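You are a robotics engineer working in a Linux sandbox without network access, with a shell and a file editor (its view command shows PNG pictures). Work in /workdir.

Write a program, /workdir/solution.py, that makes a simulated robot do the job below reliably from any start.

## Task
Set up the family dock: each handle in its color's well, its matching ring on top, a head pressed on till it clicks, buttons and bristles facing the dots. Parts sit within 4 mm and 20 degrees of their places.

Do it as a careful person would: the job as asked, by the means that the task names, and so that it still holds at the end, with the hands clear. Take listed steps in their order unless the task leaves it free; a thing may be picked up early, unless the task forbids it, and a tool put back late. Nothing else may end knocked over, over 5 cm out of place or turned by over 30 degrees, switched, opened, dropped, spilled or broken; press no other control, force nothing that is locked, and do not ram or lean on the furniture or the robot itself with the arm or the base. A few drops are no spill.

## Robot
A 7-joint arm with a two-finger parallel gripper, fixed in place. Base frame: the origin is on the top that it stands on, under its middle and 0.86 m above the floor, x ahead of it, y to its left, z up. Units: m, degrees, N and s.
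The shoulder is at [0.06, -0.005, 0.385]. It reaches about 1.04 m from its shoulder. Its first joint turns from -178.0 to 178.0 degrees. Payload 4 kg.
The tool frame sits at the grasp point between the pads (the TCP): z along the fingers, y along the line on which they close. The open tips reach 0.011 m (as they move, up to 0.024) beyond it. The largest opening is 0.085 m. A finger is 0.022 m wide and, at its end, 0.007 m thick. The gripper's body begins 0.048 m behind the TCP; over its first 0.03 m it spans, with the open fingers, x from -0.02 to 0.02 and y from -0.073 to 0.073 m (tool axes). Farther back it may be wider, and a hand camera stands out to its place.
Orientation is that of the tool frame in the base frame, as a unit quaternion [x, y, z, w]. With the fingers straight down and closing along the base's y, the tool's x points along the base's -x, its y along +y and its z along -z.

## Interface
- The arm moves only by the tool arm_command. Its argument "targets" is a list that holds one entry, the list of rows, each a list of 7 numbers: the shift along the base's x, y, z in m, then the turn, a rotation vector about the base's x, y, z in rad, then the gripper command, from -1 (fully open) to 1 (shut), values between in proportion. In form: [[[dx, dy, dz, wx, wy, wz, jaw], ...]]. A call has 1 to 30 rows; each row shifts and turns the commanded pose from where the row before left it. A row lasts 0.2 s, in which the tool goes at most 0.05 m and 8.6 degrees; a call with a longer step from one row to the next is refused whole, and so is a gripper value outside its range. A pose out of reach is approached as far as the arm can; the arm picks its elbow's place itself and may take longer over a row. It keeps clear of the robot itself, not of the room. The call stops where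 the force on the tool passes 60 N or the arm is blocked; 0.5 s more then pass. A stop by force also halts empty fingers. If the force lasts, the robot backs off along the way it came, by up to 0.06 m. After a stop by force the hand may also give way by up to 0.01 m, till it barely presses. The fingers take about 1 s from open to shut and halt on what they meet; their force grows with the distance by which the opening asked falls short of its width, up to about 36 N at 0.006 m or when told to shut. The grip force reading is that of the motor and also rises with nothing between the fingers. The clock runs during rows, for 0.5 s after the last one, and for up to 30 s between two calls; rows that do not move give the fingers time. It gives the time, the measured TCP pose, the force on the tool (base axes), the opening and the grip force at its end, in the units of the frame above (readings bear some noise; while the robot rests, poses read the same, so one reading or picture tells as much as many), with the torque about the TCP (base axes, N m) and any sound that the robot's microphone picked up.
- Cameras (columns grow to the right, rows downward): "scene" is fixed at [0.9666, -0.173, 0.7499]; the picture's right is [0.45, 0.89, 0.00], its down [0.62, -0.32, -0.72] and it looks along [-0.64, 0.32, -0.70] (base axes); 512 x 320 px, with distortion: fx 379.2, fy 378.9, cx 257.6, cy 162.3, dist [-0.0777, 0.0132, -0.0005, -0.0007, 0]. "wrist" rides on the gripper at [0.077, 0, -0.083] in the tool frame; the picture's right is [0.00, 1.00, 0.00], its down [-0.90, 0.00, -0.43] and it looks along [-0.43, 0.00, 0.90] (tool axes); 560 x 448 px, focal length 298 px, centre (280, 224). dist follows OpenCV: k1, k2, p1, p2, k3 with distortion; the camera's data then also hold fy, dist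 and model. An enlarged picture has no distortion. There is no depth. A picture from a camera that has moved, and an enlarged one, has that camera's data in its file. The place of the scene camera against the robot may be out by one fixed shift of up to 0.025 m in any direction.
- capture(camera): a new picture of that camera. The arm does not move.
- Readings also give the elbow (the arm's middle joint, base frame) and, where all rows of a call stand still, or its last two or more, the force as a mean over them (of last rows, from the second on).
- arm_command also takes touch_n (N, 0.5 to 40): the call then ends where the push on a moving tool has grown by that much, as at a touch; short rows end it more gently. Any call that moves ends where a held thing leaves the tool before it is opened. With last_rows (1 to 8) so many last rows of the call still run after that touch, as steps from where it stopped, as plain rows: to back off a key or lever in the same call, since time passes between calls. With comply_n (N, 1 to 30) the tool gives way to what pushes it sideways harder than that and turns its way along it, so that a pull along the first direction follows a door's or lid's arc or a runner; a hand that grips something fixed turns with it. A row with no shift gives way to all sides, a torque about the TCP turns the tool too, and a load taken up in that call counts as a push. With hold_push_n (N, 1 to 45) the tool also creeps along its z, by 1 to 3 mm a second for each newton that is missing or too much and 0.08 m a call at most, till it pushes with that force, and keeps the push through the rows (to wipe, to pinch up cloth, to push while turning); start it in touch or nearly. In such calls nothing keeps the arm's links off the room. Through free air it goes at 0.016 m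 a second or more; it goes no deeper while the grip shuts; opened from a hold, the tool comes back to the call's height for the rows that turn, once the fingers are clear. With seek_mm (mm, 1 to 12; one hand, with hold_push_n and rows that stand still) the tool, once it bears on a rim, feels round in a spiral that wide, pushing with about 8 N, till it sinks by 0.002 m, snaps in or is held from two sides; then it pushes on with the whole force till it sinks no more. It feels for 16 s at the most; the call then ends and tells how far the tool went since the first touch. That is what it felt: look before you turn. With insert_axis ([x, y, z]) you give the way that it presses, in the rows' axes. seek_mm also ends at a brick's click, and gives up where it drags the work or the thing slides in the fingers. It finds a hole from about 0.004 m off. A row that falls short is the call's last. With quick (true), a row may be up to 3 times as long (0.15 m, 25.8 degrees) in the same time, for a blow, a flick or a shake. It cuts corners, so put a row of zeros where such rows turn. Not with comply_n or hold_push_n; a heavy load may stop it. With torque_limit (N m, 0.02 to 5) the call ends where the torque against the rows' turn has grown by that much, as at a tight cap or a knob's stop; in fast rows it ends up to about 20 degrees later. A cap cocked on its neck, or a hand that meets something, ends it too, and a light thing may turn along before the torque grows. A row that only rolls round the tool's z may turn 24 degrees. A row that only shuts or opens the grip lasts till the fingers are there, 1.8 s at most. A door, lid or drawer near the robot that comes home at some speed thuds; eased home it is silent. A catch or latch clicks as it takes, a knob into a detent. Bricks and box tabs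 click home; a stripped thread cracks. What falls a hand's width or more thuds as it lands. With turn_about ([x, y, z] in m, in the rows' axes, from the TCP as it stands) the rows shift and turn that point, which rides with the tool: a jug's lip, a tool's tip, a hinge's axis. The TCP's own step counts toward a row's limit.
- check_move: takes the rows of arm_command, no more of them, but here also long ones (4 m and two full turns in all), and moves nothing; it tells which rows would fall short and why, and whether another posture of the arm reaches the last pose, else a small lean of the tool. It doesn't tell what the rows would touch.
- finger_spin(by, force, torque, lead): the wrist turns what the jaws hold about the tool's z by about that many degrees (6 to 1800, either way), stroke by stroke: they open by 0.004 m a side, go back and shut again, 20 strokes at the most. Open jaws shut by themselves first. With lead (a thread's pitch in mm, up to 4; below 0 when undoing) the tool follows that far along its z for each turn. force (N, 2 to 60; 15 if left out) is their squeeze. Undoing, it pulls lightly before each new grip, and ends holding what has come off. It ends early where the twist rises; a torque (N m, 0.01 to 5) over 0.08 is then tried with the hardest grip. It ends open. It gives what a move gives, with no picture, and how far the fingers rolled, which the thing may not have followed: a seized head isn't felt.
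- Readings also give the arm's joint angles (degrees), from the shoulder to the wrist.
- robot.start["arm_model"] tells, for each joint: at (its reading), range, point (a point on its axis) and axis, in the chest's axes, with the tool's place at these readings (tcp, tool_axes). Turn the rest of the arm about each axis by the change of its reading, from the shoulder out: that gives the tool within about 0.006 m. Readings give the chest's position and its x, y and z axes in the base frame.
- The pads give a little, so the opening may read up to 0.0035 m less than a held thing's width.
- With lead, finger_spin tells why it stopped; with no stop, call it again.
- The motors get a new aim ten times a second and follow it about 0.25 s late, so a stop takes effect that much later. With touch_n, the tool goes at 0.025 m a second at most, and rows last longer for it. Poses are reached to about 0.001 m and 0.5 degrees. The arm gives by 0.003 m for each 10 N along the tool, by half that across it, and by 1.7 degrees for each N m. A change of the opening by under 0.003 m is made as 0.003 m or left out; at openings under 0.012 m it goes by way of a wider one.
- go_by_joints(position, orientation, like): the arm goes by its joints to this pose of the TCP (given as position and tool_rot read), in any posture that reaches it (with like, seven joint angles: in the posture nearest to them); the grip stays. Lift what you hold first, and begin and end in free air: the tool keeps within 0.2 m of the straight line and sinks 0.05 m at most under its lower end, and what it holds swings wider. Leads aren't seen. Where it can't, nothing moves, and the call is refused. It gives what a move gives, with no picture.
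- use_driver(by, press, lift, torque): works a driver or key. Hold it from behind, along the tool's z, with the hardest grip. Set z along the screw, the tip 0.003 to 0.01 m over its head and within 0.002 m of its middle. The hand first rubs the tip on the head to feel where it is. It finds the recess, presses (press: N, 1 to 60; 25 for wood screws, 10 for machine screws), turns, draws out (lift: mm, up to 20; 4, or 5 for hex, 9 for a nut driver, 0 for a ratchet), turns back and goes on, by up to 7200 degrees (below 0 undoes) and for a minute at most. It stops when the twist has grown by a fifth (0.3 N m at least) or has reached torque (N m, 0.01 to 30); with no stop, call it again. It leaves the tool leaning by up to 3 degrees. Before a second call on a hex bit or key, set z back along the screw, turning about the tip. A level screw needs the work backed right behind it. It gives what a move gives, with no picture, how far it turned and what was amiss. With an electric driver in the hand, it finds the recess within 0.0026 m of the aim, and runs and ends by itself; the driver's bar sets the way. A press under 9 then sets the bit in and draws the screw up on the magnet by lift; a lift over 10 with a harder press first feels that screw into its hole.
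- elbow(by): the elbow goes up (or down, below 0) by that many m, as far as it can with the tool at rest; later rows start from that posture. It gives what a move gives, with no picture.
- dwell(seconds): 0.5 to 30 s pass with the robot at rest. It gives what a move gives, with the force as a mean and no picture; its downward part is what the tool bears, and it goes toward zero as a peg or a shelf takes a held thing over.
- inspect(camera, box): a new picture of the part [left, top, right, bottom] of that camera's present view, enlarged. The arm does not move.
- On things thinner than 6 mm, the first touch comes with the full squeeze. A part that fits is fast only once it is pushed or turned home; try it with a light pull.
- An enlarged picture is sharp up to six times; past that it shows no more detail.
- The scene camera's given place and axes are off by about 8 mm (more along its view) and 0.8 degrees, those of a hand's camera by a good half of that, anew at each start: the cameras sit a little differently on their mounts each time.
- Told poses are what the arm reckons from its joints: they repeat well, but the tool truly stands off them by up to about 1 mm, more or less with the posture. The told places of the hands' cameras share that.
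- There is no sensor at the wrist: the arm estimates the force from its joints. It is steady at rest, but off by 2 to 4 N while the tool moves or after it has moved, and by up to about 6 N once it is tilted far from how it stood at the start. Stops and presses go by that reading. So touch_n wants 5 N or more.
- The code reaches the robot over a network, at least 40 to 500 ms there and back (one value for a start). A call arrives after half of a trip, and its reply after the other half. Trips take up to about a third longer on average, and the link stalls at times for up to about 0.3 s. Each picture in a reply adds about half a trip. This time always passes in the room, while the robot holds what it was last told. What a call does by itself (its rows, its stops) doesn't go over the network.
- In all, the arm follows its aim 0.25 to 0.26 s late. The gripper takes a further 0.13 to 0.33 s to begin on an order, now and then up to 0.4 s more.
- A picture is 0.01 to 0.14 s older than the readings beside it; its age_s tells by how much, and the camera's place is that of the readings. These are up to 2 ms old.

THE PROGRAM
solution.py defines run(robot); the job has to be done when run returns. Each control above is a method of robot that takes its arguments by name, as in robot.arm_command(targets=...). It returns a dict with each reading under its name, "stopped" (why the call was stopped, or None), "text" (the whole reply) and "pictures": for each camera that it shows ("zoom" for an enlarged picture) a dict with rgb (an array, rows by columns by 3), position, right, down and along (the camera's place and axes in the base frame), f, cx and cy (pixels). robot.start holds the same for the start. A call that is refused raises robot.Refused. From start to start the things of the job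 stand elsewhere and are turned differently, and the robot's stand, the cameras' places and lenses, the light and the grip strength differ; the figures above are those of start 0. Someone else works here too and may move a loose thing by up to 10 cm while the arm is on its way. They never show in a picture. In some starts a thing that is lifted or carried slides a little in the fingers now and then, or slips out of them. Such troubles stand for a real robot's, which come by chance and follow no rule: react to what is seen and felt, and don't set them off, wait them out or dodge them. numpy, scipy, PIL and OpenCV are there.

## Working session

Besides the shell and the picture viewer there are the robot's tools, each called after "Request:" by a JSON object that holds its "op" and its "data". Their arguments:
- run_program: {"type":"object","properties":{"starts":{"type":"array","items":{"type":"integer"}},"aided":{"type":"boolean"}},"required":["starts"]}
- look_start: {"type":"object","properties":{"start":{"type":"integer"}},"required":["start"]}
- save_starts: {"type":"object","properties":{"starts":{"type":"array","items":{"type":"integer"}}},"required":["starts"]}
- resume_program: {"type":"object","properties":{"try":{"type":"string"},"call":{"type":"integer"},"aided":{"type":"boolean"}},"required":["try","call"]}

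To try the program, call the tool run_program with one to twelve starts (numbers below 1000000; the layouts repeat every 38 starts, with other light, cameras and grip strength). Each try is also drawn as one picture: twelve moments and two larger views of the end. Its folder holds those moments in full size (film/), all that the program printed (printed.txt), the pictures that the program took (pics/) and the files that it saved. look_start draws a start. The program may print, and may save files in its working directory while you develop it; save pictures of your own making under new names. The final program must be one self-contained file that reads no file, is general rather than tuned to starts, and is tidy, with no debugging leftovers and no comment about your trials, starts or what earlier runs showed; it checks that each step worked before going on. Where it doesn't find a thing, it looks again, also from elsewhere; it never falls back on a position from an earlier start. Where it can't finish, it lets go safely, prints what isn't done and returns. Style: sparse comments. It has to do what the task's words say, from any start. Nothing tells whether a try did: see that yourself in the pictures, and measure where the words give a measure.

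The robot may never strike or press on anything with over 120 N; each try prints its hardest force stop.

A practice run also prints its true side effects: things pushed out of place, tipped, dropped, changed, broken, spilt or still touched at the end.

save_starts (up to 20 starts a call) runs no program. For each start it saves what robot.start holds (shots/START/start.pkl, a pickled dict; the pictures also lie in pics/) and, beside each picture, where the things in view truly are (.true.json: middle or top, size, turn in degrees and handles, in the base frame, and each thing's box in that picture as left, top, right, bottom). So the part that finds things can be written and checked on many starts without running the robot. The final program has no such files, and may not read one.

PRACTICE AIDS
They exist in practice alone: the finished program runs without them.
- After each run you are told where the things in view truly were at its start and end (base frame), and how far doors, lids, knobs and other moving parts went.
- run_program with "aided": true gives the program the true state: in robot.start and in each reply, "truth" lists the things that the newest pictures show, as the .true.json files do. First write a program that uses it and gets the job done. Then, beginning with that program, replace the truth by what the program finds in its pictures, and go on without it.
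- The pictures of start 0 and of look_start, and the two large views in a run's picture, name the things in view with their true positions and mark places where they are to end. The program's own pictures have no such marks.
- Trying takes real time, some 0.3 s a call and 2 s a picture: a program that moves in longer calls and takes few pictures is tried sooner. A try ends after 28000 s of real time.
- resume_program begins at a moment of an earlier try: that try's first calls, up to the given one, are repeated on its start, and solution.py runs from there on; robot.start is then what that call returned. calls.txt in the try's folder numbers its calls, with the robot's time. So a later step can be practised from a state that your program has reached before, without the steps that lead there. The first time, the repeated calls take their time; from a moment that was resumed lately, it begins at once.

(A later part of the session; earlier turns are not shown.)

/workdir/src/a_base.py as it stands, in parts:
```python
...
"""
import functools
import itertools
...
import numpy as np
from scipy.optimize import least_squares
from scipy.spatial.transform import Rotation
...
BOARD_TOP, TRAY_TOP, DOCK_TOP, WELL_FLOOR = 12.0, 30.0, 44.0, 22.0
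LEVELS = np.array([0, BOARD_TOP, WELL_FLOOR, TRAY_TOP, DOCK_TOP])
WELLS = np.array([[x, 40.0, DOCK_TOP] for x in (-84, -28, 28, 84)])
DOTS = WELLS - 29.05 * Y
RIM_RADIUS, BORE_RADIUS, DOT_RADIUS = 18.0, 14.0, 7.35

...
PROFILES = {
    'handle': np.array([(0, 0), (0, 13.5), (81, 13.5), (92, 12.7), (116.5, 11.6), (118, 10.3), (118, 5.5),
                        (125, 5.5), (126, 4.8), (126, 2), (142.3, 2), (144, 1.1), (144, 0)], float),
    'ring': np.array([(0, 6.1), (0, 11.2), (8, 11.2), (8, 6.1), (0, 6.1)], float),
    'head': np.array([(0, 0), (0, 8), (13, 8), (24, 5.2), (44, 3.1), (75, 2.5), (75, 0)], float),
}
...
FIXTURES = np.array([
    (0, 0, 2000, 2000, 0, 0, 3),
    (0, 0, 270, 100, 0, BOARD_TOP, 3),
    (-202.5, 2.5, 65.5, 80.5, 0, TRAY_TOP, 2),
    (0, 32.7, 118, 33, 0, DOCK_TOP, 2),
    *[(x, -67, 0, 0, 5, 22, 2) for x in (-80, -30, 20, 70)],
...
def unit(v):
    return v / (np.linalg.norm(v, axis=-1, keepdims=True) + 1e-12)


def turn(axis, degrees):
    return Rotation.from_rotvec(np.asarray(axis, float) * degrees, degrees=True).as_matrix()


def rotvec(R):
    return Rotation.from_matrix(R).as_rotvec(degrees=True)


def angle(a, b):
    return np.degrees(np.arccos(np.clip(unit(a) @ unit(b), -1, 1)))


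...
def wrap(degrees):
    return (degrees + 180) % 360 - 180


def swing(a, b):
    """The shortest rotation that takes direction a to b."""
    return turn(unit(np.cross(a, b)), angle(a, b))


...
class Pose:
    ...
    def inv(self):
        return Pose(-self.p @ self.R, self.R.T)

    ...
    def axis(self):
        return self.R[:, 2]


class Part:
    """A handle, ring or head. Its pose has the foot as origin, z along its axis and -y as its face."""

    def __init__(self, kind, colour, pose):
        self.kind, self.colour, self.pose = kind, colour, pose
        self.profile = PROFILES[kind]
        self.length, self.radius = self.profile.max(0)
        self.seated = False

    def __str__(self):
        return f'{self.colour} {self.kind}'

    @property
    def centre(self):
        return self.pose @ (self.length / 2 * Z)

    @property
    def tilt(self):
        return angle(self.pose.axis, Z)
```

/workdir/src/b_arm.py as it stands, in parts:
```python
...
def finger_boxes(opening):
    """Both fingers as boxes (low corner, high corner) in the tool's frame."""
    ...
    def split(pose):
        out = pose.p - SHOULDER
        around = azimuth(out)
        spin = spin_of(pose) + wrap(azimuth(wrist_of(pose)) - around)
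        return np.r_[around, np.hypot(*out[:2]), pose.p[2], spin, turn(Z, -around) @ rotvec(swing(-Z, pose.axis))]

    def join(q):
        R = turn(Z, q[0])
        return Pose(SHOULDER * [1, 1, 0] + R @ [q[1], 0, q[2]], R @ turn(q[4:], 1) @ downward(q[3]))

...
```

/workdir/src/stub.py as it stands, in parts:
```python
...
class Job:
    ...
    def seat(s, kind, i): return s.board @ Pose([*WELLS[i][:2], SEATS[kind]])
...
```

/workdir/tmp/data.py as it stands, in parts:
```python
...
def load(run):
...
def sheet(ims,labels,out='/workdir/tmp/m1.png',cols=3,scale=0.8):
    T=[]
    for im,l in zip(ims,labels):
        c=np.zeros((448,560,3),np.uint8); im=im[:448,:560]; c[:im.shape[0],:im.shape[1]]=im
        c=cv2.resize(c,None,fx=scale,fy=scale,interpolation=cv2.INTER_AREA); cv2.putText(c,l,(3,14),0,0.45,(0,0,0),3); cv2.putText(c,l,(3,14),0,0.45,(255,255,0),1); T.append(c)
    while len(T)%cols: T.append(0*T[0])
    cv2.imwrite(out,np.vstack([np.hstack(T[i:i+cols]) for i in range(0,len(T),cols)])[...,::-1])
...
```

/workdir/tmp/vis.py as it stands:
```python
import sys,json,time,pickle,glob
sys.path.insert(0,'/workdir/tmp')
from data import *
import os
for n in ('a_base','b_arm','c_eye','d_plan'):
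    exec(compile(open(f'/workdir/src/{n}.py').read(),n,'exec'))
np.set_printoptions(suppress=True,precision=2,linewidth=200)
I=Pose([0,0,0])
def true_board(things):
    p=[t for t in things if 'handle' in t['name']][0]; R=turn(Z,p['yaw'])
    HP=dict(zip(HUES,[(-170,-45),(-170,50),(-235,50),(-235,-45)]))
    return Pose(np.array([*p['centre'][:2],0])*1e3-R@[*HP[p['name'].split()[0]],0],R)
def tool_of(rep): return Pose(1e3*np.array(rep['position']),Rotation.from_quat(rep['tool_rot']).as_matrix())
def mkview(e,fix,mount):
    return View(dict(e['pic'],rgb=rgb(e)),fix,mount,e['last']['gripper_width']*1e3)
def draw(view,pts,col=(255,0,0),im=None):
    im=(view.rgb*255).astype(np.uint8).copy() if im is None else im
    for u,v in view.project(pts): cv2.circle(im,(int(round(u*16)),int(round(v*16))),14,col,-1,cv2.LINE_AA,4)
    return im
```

```bash
cd /workdir && cp src/c_eye.py tmp/c_eye_v1.py && cat > src/c_eye.py <<'E'
# ---------------------------------------------------------------- pictures

HUES = {'pink': (303, 366), 'blue': (194, 232), 'green': (85, 155), 'purple': (250, 299)}
LEAST_CHROMA = {'pink': 0.12, 'blue': 0.3, 'green': 0.2, 'purple': 0.16}


def ramp(x, middle, width):
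    return np.clip((x - middle) / width + 0.5, 0, 1)


def sample(image, pixels):
    flat = pixels.reshape(-1, 2).astype(np.float32)
    flat = np.pad(flat, ((0, -len(flat) % 1024), (0, 0))).reshape(-1, 1024, 2)
    values = cv2.remap(image, flat, None, cv2.INTER_LINEAR, borderMode=cv2.BORDER_REPLICATE)
    return values.reshape(-1, *image.shape[2:])[:pixels.size // 2].reshape(pixels.shape[:-1] + image.shape[2:])


def blocked(points, eye, boxes):
    """Whether a box lies between each of the points and the eye."""
    way = (eye - points)[..., None, None, :]
    t = (boxes - points[..., None, None, :]) / np.where(np.abs(way) < 1e-9, 1e-9, way)
    enter, leave = t.min(-2).max(-1), t.max(-2).min(-1)
    return ((enter < leave) & (leave > 0) & (enter < 1)).any(-1)


class View:
    """A picture with its camera. `fix` is the camera's true pose against its told one."""

    def __init__(self, picture, fix=Pose([0, 0, 0]), mount=None, opening=None):
        axes = np.c_[picture['right'], picture['down'], picture['along']]
        self.told = Pose(1e3 * np.array(picture['position']), Rotation.from_matrix(axes).as_matrix())
        self.fix, self.opening = fix, opening
        self.tool = mount and self.told @ mount.inv()
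        self.rgb = np.asarray(picture['rgb'], np.float32) / 255
        self.size = np.array(self.rgb.shape[1::-1])
        self.f, self.middle = picture['f'], np.array([picture['cx'], picture['cy']])
        self.k1, self.k2 = (list(picture.get('dist', ())) + [0, 0])[:2]
        self.layers = {}

    @property
    def pose(self):
        return self.told @ self.fix

    def project(self, points):
        local = self.pose.inv() @ points
        flat = local[..., :2] / np.maximum(local[..., 2:], 1)
        if self.k1:
            square = np.minimum((flat ** 2).sum(-1, keepdims=True), 1.5)
            flat = flat * (1 + self.k1 * square + self.k2 * square ** 2)
        return flat * self.f + self.middle - 0.5

    def cast(self, pixels, height):
        """Where the pixels' rays come down to the height."""
        flat = (np.asarray(pixels) + 0.5 - self.middle) / self.f
        rays = np.concatenate([flat, np.ones_like(flat[..., :1])], -1) @ self.pose.R.T
        return self.pose.p + rays * (height - self.pose.p[2]) / np.minimum(rays[..., 2:], -0.05)

    def grain(self, point):
        """The size of a pixel at the point."""
        return max((self.pose.inv() @ point)[2], 20) / self.f

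    def layer(self, name):
        """The picture as one quantity: the likeness to a colour, darkness, chroma or plain tones."""
        if name not in self.layers:
            rgb = cv2.GaussianBlur(self.rgb, (0, 0), 0.8)
            high, low = rgb.max(2), rgb.min(2)
            chroma = (high - low) / (high + 0.06)
            if name in HUES:
                start, end = HUES[name]
                off = np.abs(wrap(cv2.cvtColor(rgb, cv2.COLOR_RGB2HSV)[..., 0] - (start + end) / 2))
                least = LEAST_CHROMA[name] * (1 - 0.55 * ramp(high, 0.9, 0.2))
                image = ramp(-off, (start - end) / 2, 12) * ramp(chroma, least, 0.7 * least)
            else:
                image = {'white': 2.5 * (0.4 * low - chroma), 'dark': -np.log(high + 0.05), 'tones': rgb,
                         'chroma': rgb - rgb.mean(2, keepdims=True)}[name]
            self.layers[name] = image.astype(np.float32)
        return self.layers[name]

    def read(self, name, points):
        return sample(self.layer(name), self.project(points))

    def falls(self, name, points, across, depth):
        return self.read(name, points - depth * across) - self.read(name, points + depth * across)

    def sees(self, points):
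        """Which of the points are in the picture and not behind the fingers."""
        pixels = self.project(points)
        seen = ((pixels > 2) & (pixels < self.size - 3)).all(-1)
        if self.tool:
            local = self.tool.inv()
            seen &= ~blocked(local @ points, local @ self.pose.p, finger_boxes(self.opening) + [[-0.7] * 3, [0.7] * 3])
        return seen


class Eye:
    """The camera on the wrist."""

    def __init__(self, robot, arm):
        self.robot, self.arm = robot, arm
        self.finder = View(robot.start['pictures']['wrist'])
        self.mount = arm.pose.inv() @ self.finder.told
        self.fix = self.finder.fix

    def glance(self):
        return View(self.robot.capture(camera='wrist')['pictures']['wrist'], self.fix, self.mount, self.arm.width)

    def zoom(self, points, margin):
        finder = self.finder
        finder.told, finder.fix = self.arm.pose @ self.mount, self.fix
        pixels = np.clip(finder.project(points), 0, finder.size)
        pad = margin / min(map(finder.grain, points))
        low, high = pixels.min(0) - pad, pixels.max(0) + pad
        half = finder.size / 2 * np.clip(((high - low) / finder.size).max(), 1 / 6, 0.98)
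        middle = np.clip((low + high) / 2, half, finder.size - half)
        reply = self.robot.inspect(camera='wrist', box=[round(v) for v in (*(middle - half), *(middle + half))])
        return View(reply['pictures']['zoom'], self.fix, self.mount, self.arm.width)

    def vantage(self, target, R, distance):
        """The tool's pose from which the camera looks at the target."""
        return Pose(target - R @ (self.mount @ (distance * Z)), R)


# ---------------------------------------------------------------- fitting outlines

BRISTLES = np.array([[(-6.3, -13, 50), (6.3, 3.5, 76)]])


def around(angles):
    return np.stack([np.cos(angles), np.sin(angles), 0 * angles], -1)


def inside(part, points):
    radius, height = np.hypot(points[..., 0], points[..., 1]), points[..., 2]
    outer = np.interp(height, *part.profile[1:3 if part.kind == 'ring' else -1].T, left=0, right=0)
    return (radius < outer - 0.1) & (radius >= part.profile[0, 1])


def outline(part, pose, view):
    """The part's visible edges: points, outward directions, which are silhouette, and the share in view."""
    profile, eye = part.profile, pose.inv() @ view.pose.p
    normals = unit(np.diff(profile, axis=0)) * [1, -1]
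    edges = []
    for i, (height, radius) in enumerate(profile[:-1]):
        before, after, (next_height, next_radius) = normals[i - 1], normals[i], profile[i + 1]
        if radius > 0:
            out = around(np.linspace(0, 2 * np.pi, int(16 + 5 * radius), endpoint=False))
            points = out * radius + height * Z
            faces = [out * n[0] + n[1] * Z for n in (before, after)]
            facing = [((eye - points) * face).sum(1) > 0 for face in faces]
            across = unit(np.cross(np.cross(Z, out), eye - points))
            across *= np.sign((across * (faces[0] + faces[1])).sum(1, keepdims=True))
            rim = facing[0] != facing[1]
            keep = rim | (facing[0] & (before @ after < 0.5))
            edges.append((points[keep], across[keep], rim[keep]))
        if next_height > height:
            t = np.linspace(0, 1, int((next_height - height) / 2) + 3)[1:-1]
            heights, radii = height + t * (next_height - height), radius + t * (next_radius - radius)
            cosine = (radii - after[1] / after[0] * (eye[2] - heights)) / (np.hypot(*eye[:2]) + 1e-9)
            keep = np.abs(cosine) < 0.95
            for side in (-1, 1):
                out = around(np.arctan2(eye[1], eye[0]) + side * np.arccos(cosine[keep]))
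                edges.append((out * radii[keep, None] + heights[keep, None] * Z, out * after[0] + after[1] * Z,
                              np.ones(keep.sum(), bool)))
    points, across, rim = (np.concatenate(column) for column in zip(*edges))
    sight = points[:, None] + unit(eye - points)[:, None] * np.geomspace(0.5, 150, 45)[:, None]
    keep = ~inside(part, sight).any(1) & (points[:, 2] >= part.shown[0]) & (points[:, 2] <= part.shown[1])
    if part.kind == 'head':
        keep &= ~blocked(points, eye, BRISTLES)
    if part.kind == 'handle' and pose.axis[2] > 0.9:
        keep &= (pose @ points)[:, 2] > DOCK_TOP + 4
    whole = keep.sum()
    keep &= view.sees(pose @ points)
    return pose @ points[keep], across[keep] @ pose.R.T, rim[keep], keep.sum() / max(whole, 1)


def find_edges(view, layer, points, across, reach):
    """How far along `across` the picture's edges lie from the points, and how strong they are."""
    step = max(view.grain(points.mean(0)) / 2, reach / 20)
    offsets = step * np.arange(-int(reach / step) - 3, int(reach / step) + 4)
    values = view.read(layer, points[:, None] + across[:, None] * offsets[:, None])
    fall = values[:, :-4] - values[:, 4:]
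    fall = np.linalg.norm(fall, axis=2) if fall.ndim == 3 else np.clip(fall, 0, None)
    offsets, rows = offsets[2:-2], np.arange(len(points))
    peak = np.zeros_like(fall)
    peak[:, 1:-1] = fall[:, 1:-1] * (fall[:, 1:-1] >= np.maximum(fall[:, :-2], fall[:, 2:]))
    best = np.clip((np.sqrt(peak) / (1 + (offsets / reach) ** 2)).argmax(1), 1, len(offsets) - 2)
    a, b, c = fall[rows, best - 1], fall[rows, best], fall[rows, best + 1]
    return offsets[best] + step * np.clip((a - c) / (2 * (a - 2 * b + c) - 1e-9), -1, 1), peak[rows, best]


def robust_solve(rows, offsets, weights, noise, prior, slack):
    """The small motion that explains the offsets; prior and slack are its expected value and spread."""
    step = np.zeros(rows.shape[1])
    for scale in (8, 4, 2, 1.5, 1.5):
        w = weights / (1 + ((offsets - rows @ step) / (scale * noise)) ** 2) / noise ** 2
        step = np.linalg.solve(rows.T @ (rows * w[:, None]) + np.diag(slack ** -2.0),
                               rows.T @ (w * offsets) + prior * slack ** -2.0)
    return step


def motion_rows(points, across, frame):
    """How the points move along `across` with a shift and a turn of the frame."""
    return np.c_[across @ frame.R, np.radians(np.cross(points - frame.p, across) @ frame.R)]


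def moved(pose, frame, step):
    return frame @ Pose(step[:3], turn(step[3:6], 1)) @ frame.inv() @ pose


def shifts_within(span, step, ways=(X, Y)):
    steps = step * np.arange(-round(span / step), round(span / step) + 1)
    return np.array(list(itertools.product(steps, repeat=len(ways)))) @ ways


def aligned(part, pose, view, span, ways=(X, Y)):
    """The pose, shifted along the ways till its outline lies on the picture's edges, as (score, pose)."""
    score, finest = 0.0, max(0.3, view.grain(pose.p))
    while span > 1.6 * finest:
        step = max(finest, span / (9 if len(ways) > 1 else 40))
        points, across, rim, _ = outline(part, pose, view)
        few, shifts = slice(None, None, len(points) // 90 + 1), shifts_within(span, step, ways)
        points, across, rim = points[few] + shifts[:, None], across[few], rim[few]
        if rim.sum() < 8:
            break
        tint = np.clip(view.falls(part.colour, points[:, rim], across[rim], 1.2 * step), -0.5, 0.7)
        edge = np.minimum(np.linalg.norm(view.falls('tones', points, across, 0.8 * step), axis=2), 0.25)
        scores = 0.5 * tint.mean(1) + 2.5 * edge.mean(1)
        score, pose = scores.max(), pose + shifts[scores.argmax()]
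        span = 1.6 * step
    return score, pose


def fit(part, start, view, slack, reach=0, frame=None):
    """Fits the part's outline to the picture; gives the pose and the share of the outline that matches."""
    pose, frame = start, frame or Pose(start @ (part.length / 2 * Z))
    grain = view.grain(frame.p)
    fine, noise = max(0.5, 1.5 * grain), max(0.06, 0.35 * grain)
    stages = [(part.colour, span) for span in (reach, reach / 2, reach / 4) if span > fine]
    for layer, span in stages + [('tones', 2 * fine), ('tones', fine)]:
        points, across, rim, share = outline(part, pose, view)
        if rim.sum() < 8:
            return start, 0.0
        if layer != 'tones':
            points, across, rim = points[rim], across[rim], rim[rim]
        offsets, strength = find_edges(view, layer, points, across, span)
        weights = ramp(strength, *((0.06, 0.08) if layer == 'tones' else (0.2, 0.3))) * 40 / len(points)
        back = frame.inv() @ start @ pose.inv() @ frame
        rows = np.c_[motion_rows(points, across, frame), rim]
        step = robust_solve(rows, offsets, weights, max(noise, span / 8),
                            np.r_[back.p, rotvec(back.R), 0], np.r_[slack, 0.3 * grain])
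        pose = moved(pose, frame, step)
    sharp = ramp(strength, 0.05, 0.04) * ramp(-np.abs(offsets - rows @ step), -0.6 * fine, 0.4 * fine)
    within = view.read(part.colour, points[rim] - 2 * fine * across[rim])
    tinted = ramp(within, -0.6, 0.4) if part.colour == 'white' else within
    return pose, sharp.mean() * min(1.0, 1.6 * tinted.mean()) * min(1.0, 3 * share)


# ---------------------------------------------------------------- the dock

MARKS = [(well, RIM_RADIUS) for well in WELLS] + [(dot, DOT_RADIUS) for dot in DOTS]


def spot_dock(view, middle, span, cell=2.0):
    """The board's rough pose from four dark wells in a row with coloured dots before them, or None."""
    grid = np.mgrid[-span:span:cell, -span:span:cell].transpose(2, 1, 0) + middle[:2]
    points = np.dstack([grid, np.full(grid.shape[:2], DOCK_TOP)])
    pixels = view.project(points)
    shown = ((pixels > 0) & (pixels < view.size - 1)).all(-1)
    dark = sample(view.layer('dark'), pixels)
    beside = np.max([np.roll(cv2.blur(dark, (3, 3)), np.rint(out[:2] * 21 / cell).astype(int), (0, 1))
                     for out in around(np.arange(8) * np.pi / 4)], 0)
    wells = cv2.GaussianBlur(np.clip(cv2.blur(dark, (7, 7)) - beside, -0.3, 1.0) * shown, (0, 0), 1.0)
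    dots = cv2.blur(sum(sample(view.layer(colour), pixels) for colour in HUES), (5, 5))
    seeds = np.argwhere(wells > max(0.1, np.quantile(wells, 0.998)))[:, ::-1]
    board, best = None, 0.12
    for yaw in np.arange(0, 360 if len(seeds) else 0, 1.5):
        R = turn(Z, yaw)
        w, d = (sample(image, seeds[:, None] + ((spots - WELLS[1]) @ R.T)[:, :2] / cell)
                for image, spots in ((wells, WELLS), (dots, DOTS)))
        scores = (0.6 * w.min(1) + 0.4 * w.mean(1)) * (0.3 + d.mean(1))
        if scores.max() > best:
            x, y = seeds[scores.argmax()]
            board, best = Pose(points[y, x] - R @ WELLS[1], R), scores.max()
    return board


def circle(centre, radius, view):
    out = around(np.linspace(0, 2 * np.pi, int(3 * radius), endpoint=False))
    points = centre + radius * out
    across = unit(np.cross(np.cross(Z, out), view.pose.p - points))
    return points, across * np.sign((across * out).sum(1, keepdims=True))


def fit_dock(views, board, slack, spans):
    """Fits the board's pose and the camera's fix to the dock's marks; also gives the share that matches."""
    height, fix = board.p[2], views[0].fix
    for span in spans:
        rows, offsets, weights = [], [], []
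        dock = Pose(board @ WELLS.mean(0))
        marks = MARKS if span < 5 else [(well, BORE_RADIUS) for well in WELLS]
        for view, (centre, radius) in itertools.product(views, marks):
            points, across = circle(board @ centre, radius, view)
            if span < 5:
                found, strength = find_edges(view, 'chroma', points, across, span)
                weight = ramp(strength, 0.04, 0.04)
            else:
                shifts = shifts_within(span, 1)
                scores = np.clip(view.falls('dark', points + shifts[:, None], across, 1.5), -0.5, 0.7).mean(1)
                found, weight = across @ shifts[scores.argmax()], ramp(scores.max(), 0.4, 0.2)
            rows.append(np.c_[motion_rows(points, across, dock), -motion_rows(points, across, view.pose)])
            offsets.append(found)
            weights.append(weight * view.sees(points) * 4 / len(points))
        rows, offsets, weights = map(np.concatenate, (rows, offsets, weights))
        prior = (height - board.p[2]) * np.eye(12)[2]
        step = robust_solve(rows, offsets, weights, min(span, 6) / 6, prior, slack)
        board, fix = moved(board, dock, step), fix @ Pose(step[6:9], turn(step[9:], 1))
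        for view in views:
            view.fix = fix
    return board, fix, weights @ (np.abs(offsets - rows @ step) < 0.35) / (weights.sum() + 1)


def track_dock(view, board):
    """The board's pose after it may have crept a little, or None."""
    points, across = map(np.concatenate, zip(*(circle(board @ centre, radius, view) for centre, radius in MARKS)))
    seen, shifts = view.sees(points), shifts_within(12, 0.75)
    if seen.sum() < 30:
        return None
    edges = np.linalg.norm(view.falls('chroma', points[seen] + shifts[:, None], across[seen], 0.8), axis=2)
    board = board + shifts[np.minimum(edges, 0.08).mean(1).argmax()]
    board, _, share = fit_dock([view], board, np.r_[3, 3, [1e-3] * 3, 0.5, [1e-3] * 6], (1.5, 1, 0.8))
    return board if share > 0.55 else None


def well_colours(views, board):
    spots = board @ (DOTS[:, None] + 4 * around(np.arange(6.0)))
    votes = [sum((view.read(colour, spots) * view.sees(spots)).sum(1) for view in views) for colour in HUES]
    return [list(HUES)[i] for i in linear_sum_assignment(np.transpose(votes), maximize=True)[1]]


# ---------------------------------------------------------------- finding the parts

ATTITUDES = [np.eye(3)] + [turn(Z, a) @ turn(X, tilt) for tilt, step in ((30, 30), (58, 20), (88, 15))
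                           for a in range(0, 360, step)]


def level_under(board, points, supports):
    local = (board.inv() @ points)[..., None, :2]
    over = (np.abs(local - supports[:, :2]) < supports[:, 2:4]).all(-1)
    return board.p[2] + (over * supports[:, 5]).max(-1)


def resting(part, R, pixels, height, view, board):
    """The feet of parts that rest in attitude R, their axes at that height being seen at the pixels."""
    supports = FIXTURES[1:2 if part.kind == 'handle' and R[2, 2] > 0.99 else 4]
    rise = height * R[2, 2] - part.lowest(Pose([0, 0, 0], R))
    level = level_under(board, view.cast(pixels, board.p[2] + BOARD_TOP + rise) - height * R[:, 2], supports)
    return view.cast(pixels, (level + rise)[..., None]) - height * R[:, 2]


def ridge_scores(part, view, feet, axis):
    """How well a band of the part's colour and shape runs from each of the feet along the axis."""
    handle = part.kind == 'handle'
    heights = np.linspace(112, 35 if axis[2] > 0.99 else 5, 9) if handle else np.linspace(3, 48, 9)
    radii = np.interp(heights, *part.profile[1:].T)[:, None]
    sight = unit(view.pose.p - feet)
    side = unit(np.cross(axis, sight))
    spine = feet[:, None] + heights[:, None] * axis
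    core = np.minimum(*(view.read(part.colour, spine + s * 0.6 * radii * side[:, None]) for s in (-1, 1)))
    flank = sum(view.read(part.colour, spine + s * (radii + 3.5) * side[:, None]) for s in (-1, 1)) / 2
    past = np.cross(sight, side) * (radii[0] * np.abs(sight @ axis) + 3.5)[:, None]
    end = core[:, 0] - view.read(part.colour, feet + 118 * axis + past if handle else feet - past)
    score = 0.75 * np.clip(core - flank, -0.3, 0.8).mean(1) + 0.25 * np.clip(end, -0.3, 0.8)
    if handle:
        return score
    tufts = feet[:, None] + 63 * axis + np.arange(-9, 10, 3)[:, None] * side[:, None]
    return score + 0.25 * view.read('blue', tufts).max(1) - 0.15


def sightings(part, view, board):
    """Poses at which the picture may show such a part, as (score, pose), the likeliest first."""
    size = 2 * int(part.radius / view.grain(view.cast(view.size / 2, board.p[2] + 30))) + 3
    near, far = (cv2.blur(view.layer(part.colour), (k, k)) for k in (round(0.8 * size), 2 * size))
    blobs = near - (2 if part.kind == 'ring' else 1) * (6 * far - near) / 5
    if part.kind == 'ring':
        rows, columns = np.nonzero((blobs > 0.08) & (blobs >= cv2.dilate(blobs, np.ones((size, size)))))
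        feet = resting(part, board.R, np.c_[columns, rows], 4, view, board) if len(rows) else []
        found = [(score, Pose(foot, board.R)) for score, foot in zip(blobs[rows, columns], feet)]
    else:
        stride = max(1, round(size / 10))
        coarse = blobs[::stride, ::stride]
        order = np.argsort(-coarse, axis=None)[:min(2500, (coarse > 0.08).sum())]
        pixels = stride * np.column_stack(np.unravel_index(order, coarse.shape))[:, ::-1]
        found = []
        for R in board.R @ ATTITUDES if len(pixels) else ():
            feet = resting(part, R, pixels, 80 if part.kind == 'handle' else 9, view, board)
            scores = ridge_scores(part, view, feet, R[:, 2]) + 0.08 * (R[2, 2] > 0.99)
            found += [(scores[i], Pose(feet[i], R)) for i in np.argsort(-scores)[:150] if scores[i] > 0.2]
    return sorted(found, key=lambda sighting: -sighting[0])


def distinct(found, apart, degrees=180):
    """Those of the ranked poses that differ from all before them."""
    kept = []
    for _, pose in found:
        if all(np.linalg.norm(pose.p - other.p) > apart or angle(pose.axis, other.axis) > degrees for other in kept):
            kept.append(pose)
            yield pose


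def settle(part, guess, view, board):
    """Fits a part that rests on something; gives the pose and the quality of the fit."""
    half = part.length / 2 * Z
    pose = aligned(part, guess, view, 14 if part.kind == 'handle' else 6)[1]
    for tilt, reach in [(0.5, 0)] if guess.axis[2] > 0.999 else [(15, 5), (8, 2)]:
        pose, quality = fit(part, pose, view, np.r_[6, 6, 8, [tilt] * 3], reach)
    gaps = board.p[2] + LEVELS - part.lowest(pose)
    gap, middle = gaps[np.abs(gaps).argmin()], pose @ half
    if abs(gap) < 0.02 * np.linalg.norm(view.pose.p - middle):
        pose = pose + (view.cast(view.project(middle), middle[2] + gap) - middle)
        if angle(pose.axis, Z) < 3:
            level = Pose([*pose.p[:2], part.lowest(pose)], swing(pose.axis, Z) @ pose.R)
            return fit(part, level, view, np.r_[3, 3, [1e-3] * 4])
    return pose, quality


def identify(part, view, board, near, radius):
    """The pose of such a part within the radius of the point in a close picture, and the quality of its fit."""
    half = part.length / 2 * Z
    found = [(score, pose) for score, pose in sightings(part, view, board)
             if np.linalg.norm(view.project(pose @ half) - view.project(near)) * view.grain(near) < radius]
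    if part.kind == 'ring' and found:
        pixel = view.project(found[0][1] @ half)
        found = [aligned(part, Pose(resting(part, R, pixel, 4, view, board), R), view, 6) for R in board.R @ ATTITUDES]
        found.sort(key=lambda sighting: -sighting[0] - 0.1 * (sighting[1].axis[2] > 0.99))
    best = (None, 0.0)
    for guess in itertools.islice(distinct(found, 25, 20), 6):
        pose, quality = settle(part, guess, view, board)
        if quality > best[1] + 0.03:
            best = pose @ RING_FLIP if part.kind == 'ring' and pose.axis[2] < 0 else pose, quality
        if quality > 0.88:
            break
    return best


def mark_of(kind):
    """Points and normals of the button or the blue tufts, their colour, and how far off it is plain again."""
    if kind == 'handle':
        points = [(x, -13, 82.5 + z) for x in range(-5, 6) for z in range(-5, 6) if np.hypot(x, z) < 5.5]
        return np.array(points), np.tile(-Y, (len(points), 1)), 'white', 14
    faces = [((x, -12, z), -Y) for x in range(-4, 5) for z in np.arange(60.5, 67)]
    faces += [((4.2 * s, y, z), s * X) for s in (-1, 1) for y in np.arange(-11.5, -3) for z in np.arange(60.5, 67)]
    return *map(np.array, zip(*faces)), 'blue', 8


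def facing(part, pose, view):
    """The pose, turned about its axis to where the picture shows the part's face, or None."""
    points, normals, colour, apart = mark_of(part.kind)
    best, bound = None, 4.0
    for spin in range(0, 360, 2):
        option = pose @ Pose([0, 0, 0], turn(Z, spin))
        spots = option @ points
        area = np.clip(normals @ option.R.T @ unit(view.pose.p - spots.mean(0)), 0, None) * view.sees(spots)
        plain = np.maximum(*(view.read(colour, spots + s * apart * pose.axis) for s in (-1, 1)))
        score = area @ (np.tanh(5 * (view.read(colour, spots) - plain)) - 0.25)
        if score > bound:
            best, bound = option, score
    return best


E
python3 - <<'E'
s=open('/workdir/src/a_base.py').read()
s=s.replace("import functools","import copy\nimport functools").replace("from scipy.optimize import least_squares","from scipy.optimize import linear_sum_assignment")
s=s.replace("18.0, 14.0, 7.35","18.0, 14.5, 7.38")
a=s.index("class Part:")
s=s[:a]+'''RING_FLIP = Pose(8 * Z, turn(X, 180))


class Part:
    """A handle, ring or head. Its pose has the foot as origin, z along its axis and -y as its face."""

    def __init__(self, kind, colour, pose=None):
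        self.kind, self.colour, self.pose = kind, colour, pose
        self.profile = PROFILES[kind]
        self.length, self.radius = self.profile.max(0)
        self.shown = (0, self.length)
        self.found = self.faced = False
        self.well = None
        self.failed_grasps = []

    def __str__(self):
        return f'{self.colour} {self.kind}'

    @property
    def centre(self):
        return self.pose @ (self.length / 2 * Z)

    @property
    def tilt(self):
        return angle(self.pose.axis, Z)

    def ends(self, pose):
        return pose @ np.outer(self.shown, Z)

    def lowest(self, pose):
        heights, radii = self.profile.T
        return pose.p[2] + (heights * pose.axis[2] - radii * np.hypot(*pose.axis[:2])).min()

    def section(self, low, high, colour):
        """The part as far as it shows between two heights."""
        piece = copy.copy(self)
        piece.shown, piece.colour = (low, high), colour
        return piece


'''
open('/workdir/src/a_base.py','w').write(s)
E
cat > tmp/t4.py <<'E'
exec(open('/workdir/tmp/vis.py').read())
RUNS=['runs/012_start2']+[f'runs/013_start{s}' for s in (0,9,12,15,22,26,31)]
KINDS=[(k,c) for k in ('handle','ring') for c in HUES]+[('head','white')]
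NAME=lambda k,c:{'handle': c + ' brush', 'ring': c + ' marker', 'head': 'brush head'}[k]
def mount_of(D):
    e=[e for e in D if e['cam']=='wrist'][0]
    return tool_of(e['last']).inv()@View(dict(e['pic'],rgb=rgb(e)),I).told
def cal(run):
    D=load(run); mount=mount_of(D); B=true_board(D[0]['truth'])
    sv=[mkview(e,I,mount) for e in D if e['tag']=='survey']
    b=spot_dock(sv[1],B@WELLS.mean(0),200)
    vs=[mkview(e,I,mount) for e in D if e['tag']=='cal']
    b,fix,q=fit_dock(vs,b,np.r_[30,30,1,1e-3,1e-3,5,6,6,6,.6,.6,.6],(18,18,2,1.2,.8))
    assert q>0.9 and well_colours(vs,b)==list(HUES),q
    return D,mount,b,fix,vs
def true_pose(truth, B, kind, colour, near):
    ts = [t for t in truth if NAME(kind,colour) in t['name']]
    if not ts: return None,None
    t = min(ts, key=lambda t: np.linalg.norm(np.array(t['centre']) * 1e3 - near))
    c = np.array(t['centre']) * 1e3; b = B.inv() @ c; a = Z
    R = turn(Z, t['yaw']); L=PROFILES[kind][:,0].max()
    return Pose(c - L / 2 * a - (R @ [0, -2, 0] if kind == 'head' else 0), R),t
E
cat > tmp/t14.py <<'E'
exec(open('/workdir/tmp/t4.py').read())
ims=[];labs=[]
for run in RUNS:
    D,mount,B,fix,vs=cal(run); out=[]
    for e in D:
        w=e['tag'].split()
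        if len(w)==3 and w[0]=='target':
            v=mkview(e,fix,mount); b=track_dock(v,B)
            s=f"{w[2][:2]} "+('NONE' if b is None else f"{((B.inv()@b)@WELLS.mean(0)-WELLS.mean(0))[:2].round(1)}{rotvec((B.inv()@b).R)[2]:.1f}")
            B=b or B
            if w[2]!='handle':
                i=np.argmin([np.linalg.norm((B@W-(v.tool@(25*Z)))[:2]) for W in WELLS]); seat=B@Pose([*WELLS[i][:2],22])
                h=Part('handle',list(HUES)[i]); top=h.section(124.9,144,'white')
                p1=aligned(h,seat,v,6)[1]; p1,q1=fit(h,p1,v,np.r_[3,3,[1e-3]*4])
                p2=aligned(top,p1,v,1.5)[1]; p2,q2=fit(top,p2,v,np.r_[3,3,[1e-3]*4])
                s+=f" whole{((p1.p-seat.p)@v.tool.R)[:2].round(1)}{q1:.2f} top{((p2.p-p1.p)@v.tool.R)[:2].round(1)}{q2:.2f}"
                if w[2]=='head':
                    im=draw(v,outline(top,p2,v)[0]); u=v.project(p2@(130*Z)).astype(int); k=int(14/v.grain(p2@(130*Z)))
                    im=np.pad(im,((200,200),(200,200),(0,0)))[u[1]-k+200:u[1]+k+200,u[0]-k+200:u[0]+k+200]
                    ims.append(cv2.resize(im,(448,448),interpolation=cv2.INTER_CUBIC)); labs.append(s[-22:])
            out.append(s)
    print(run[-3:],' | '.join(out))
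sheet(ims[:24],labs,cols=6,scale=0.55)
E
python3 tmp/t14.py
```

```text
rt2 ha [-0.2  0.6]-0.0 | ha [ 0.2 -0.3]0.0 | ha [ 0.  -0.1]0.0 | ha [-0.2 -0.4]0.0 | ri [0.1 0.6]-0.2 whole[ 0.6 -0.1]0.95 top[-0.  0.]0.98 | ri [-0.3 -0.1]0.2 whole[0. 1.]0.90 top[-0.1  0. ]0.98 | ri [ 0.1 -0.3]0.0 whole[ 0.7 -0.5]0.90 top[-0.1  0. ]0.98 | ri [ 0.5 -0.1]-0.0 whole[-0.4  1. ]0.68 top[-0.  0.]0.99 | he [-0.4 -0.8]-0.2 whole[-0.4  0.7]0.52 top[-0.  0.]0.93 | he [-0.1  0.1]-0.0 whole[-3.7 -0.5]0.59 top[2.8 0.1]0.66 | he [ 0.  -0.1]-0.2 whole[-1.2  1.1]0.62 top[1.2 0. ]0.93 | he [-0.  -0.1]-0.1 whole[ 0.6 -0.2]0.77 top[-0.  0.]0.94
rt0 ha [-0.1 -0.2]-0.0 | ha [0.2 0.1]0.0 | ha [-0.1  0.1]0.0 | ha [-0.1 -0.4]0.0 | ri [0.1 0.1]-0.2 whole[0.2 0.9]0.63 top[-0.   0.1]0.95 | ri [-0.   0.1]0.2 whole[0.  0.3]0.93 top[-0.2  0.1]0.99 | ri [-0.2 -0. ]-0.0 whole[0.5 0.7]0.93 top[-0.1  0.1]0.95 | ri [0.  0.1]-0.0 whole[-0.5  0.6]0.93 top[-0.1  0. ]0.99 | he [0.2 0.1]0.0 whole[-0.6  0.5]0.60 top[0.2 0.1]0.95 | he [-0.2  0.2]0.0 whole[0.6 0.7]0.69 top[-0.1  0.1]0.96 | he [ 0.2 -0.2]0.0 whole[-3.5  0.7]0.57 top[ 1.7 -0.3]0.57 | he [-0.1 -0.3]-0.2 whole[0.5 0.8]0.68 top[-0.   0.1]0.91
rt9 ha [-0.  -0.3]0.0 | ha [-0.2  0.3]-0.0 | ha [-0.  -0.1]-0.0 | ha [0.2 0. ]0.1 | ri [-0.1  0. ]-0.0 whole[-0.5 -0.4]0.78 top[-0.1  0.1]0.96 | ri [ 0.1 -0.2]-0.0 whole[-0.3 -0.9]0.89 top[-0.1  0. ]0.99 | ri [-0.   0.1]0.0 whole[ 0.4 -0.7]0.62 top[-0.2  0. ]0.99 | he [-0.   0.1]-0.0 whole[-2.7 -0.7]0.45 top[2.2 0. ]0.71 | he [ 0.3 -0.1]0.0 whole[-3.3 -1.2]0.60 top[1.9 0.2]0.64 | he [-0.3 -0.1]-0.0 whole[-3.4 -0.2]0.53 top[ 1.4 -0.2]0.70 | he [ 0.1 -0.1]-0.1 whole[0.3 0.6]0.88 top[-0.  0.]0.92
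t12 ha [0.2 0.2]0.0
t15 ha [-0.1 -0.2]-0.0 | ha [-0.   0.2]-0.0 | ha [-0.1 -0. ]-0.0 | ha [-0.1  0.3]0.0 | ri [ 0.2 -0.1]0.0 whole[0.2 0.5]0.93 top[-0.1  0. ]0.99 | ri [ 0.1 -0. ]0.0 whole[ 0.4 -0.4]0.94 top[-0.1  0. ]0.95 | ri [-0.4 -0.1]-0.0 whole[-0.3 -0.7]0.94 top[-0.1 -0. ]0.99 | he [0.5 0.2]-0.0 whole[-0.4 -0.7]0.73 top[ 0. -0.]0.91 | he [-0.4 -0.1]0.0 whole[ 0.5 -0.4]0.69 top[-0.1 -0. ]0.93 | he [0.1 0. ]-0.0 whole[0.2 0.4]0.70 top[-0.1  0. ]0.87 | he [-0.1 -0.2]-0.0 whole[-0.5  0.6]0.94 top[-0.1  0. ]0.86
t22 ha [ 0.2 -0.2]0.0 | ha [-0.1  0.1]-0.1 | ha [-0.  -0.1]0.0 | ha [-0.1 -0.1]0.0 | ri [ 0.  -0.5]-0.6 whole[0.5 0.8]0.90 top[-0. -0.]0.95 | ri [-0.2  0.9]0.6 whole[-0.3  0.6]0.87 top[-0. -0.]0.94 | he [ 0.1 -0.2]-0.1 whole[ 0.5 -0.3]0.86 top[-0. -0.]0.94 | he [0.2 0. ]0.1 whole[-0.1 -0.8]0.86 top[-0.  0.]0.94 | he [-0.4  0.2]0.1 whole[-1.3  0.6]0.61 top[1.4 0.1]0.92 | he [0.4 0.1]-0.1 whole[-0.8  0. ]0.67 top[ 0.3 -0.1]0.84
t26 ha [-0. -1.]-0.0 | ha [0.1 0.6]0.0 | ha [-0.1  0.4]0.0 | ha [0.2 0.3]0.0 | ri [-0.4 -1.1]-0.2 whole[ 0.3 -0.5]0.89 top[ 0.1 -0.1]0.99 | ri [0.  0.5]0.2 whole[-0.3 -0.6]0.75 top[-0.  -0.1]0.99 | ri [0.2 0.3]0.0 whole[1.  0.1]0.74 top[-0. -0.]0.99 | ri [0.1 0.1]-0.0 whole[0.8 0.1]0.74 top[-0. -0.]0.99 | he [-0.   0.1]-0.0 whole[-2.2 -0.1]0.47 top[ 2.6 -0. ]0.77 | he [ 0.  -0.3]0.0 whole[-2.7 -0. ]0.59 top[2.6 0. ]0.68 | he [-0.  -0.1]-0.0 whole[-3.9 -0.4]0.54 top[ 2.8 -0.1]0.71 | he [ 0.3 -0.5]-0.1 whole[0.4 0.3]0.77 top[-0.  0.]0.94
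t31 ha [-0.  -0.3]0.0 | ha [ 0. -0.]0.0 | ha [-0.   0.3]-0.0 | ri [-0.3  0.1]0.0 whole[0.5 0.1]0.92 top[ 0. -0.]0.97 | ri [0.5 0.1]0.0 whole[0.7 0.6]0.73 top[0. 0.]0.93 | ri [-0.2  0.3]-0.1 whole[1.2 0.1]0.90 top[ 0.  -0.1]0.98 | he [-0.2 -0.2]0.1 whole[1.3 0.1]0.69 top[-0. -0.]0.89 | he [ 0.5 -0.2]0.0 whole[0.8 0.5]0.72 top[0.1 0. ]0.95 | he [-0.3  0.1]-0.0 whole[0.6 0. ]0.73 top[0. 0.]0.92
```

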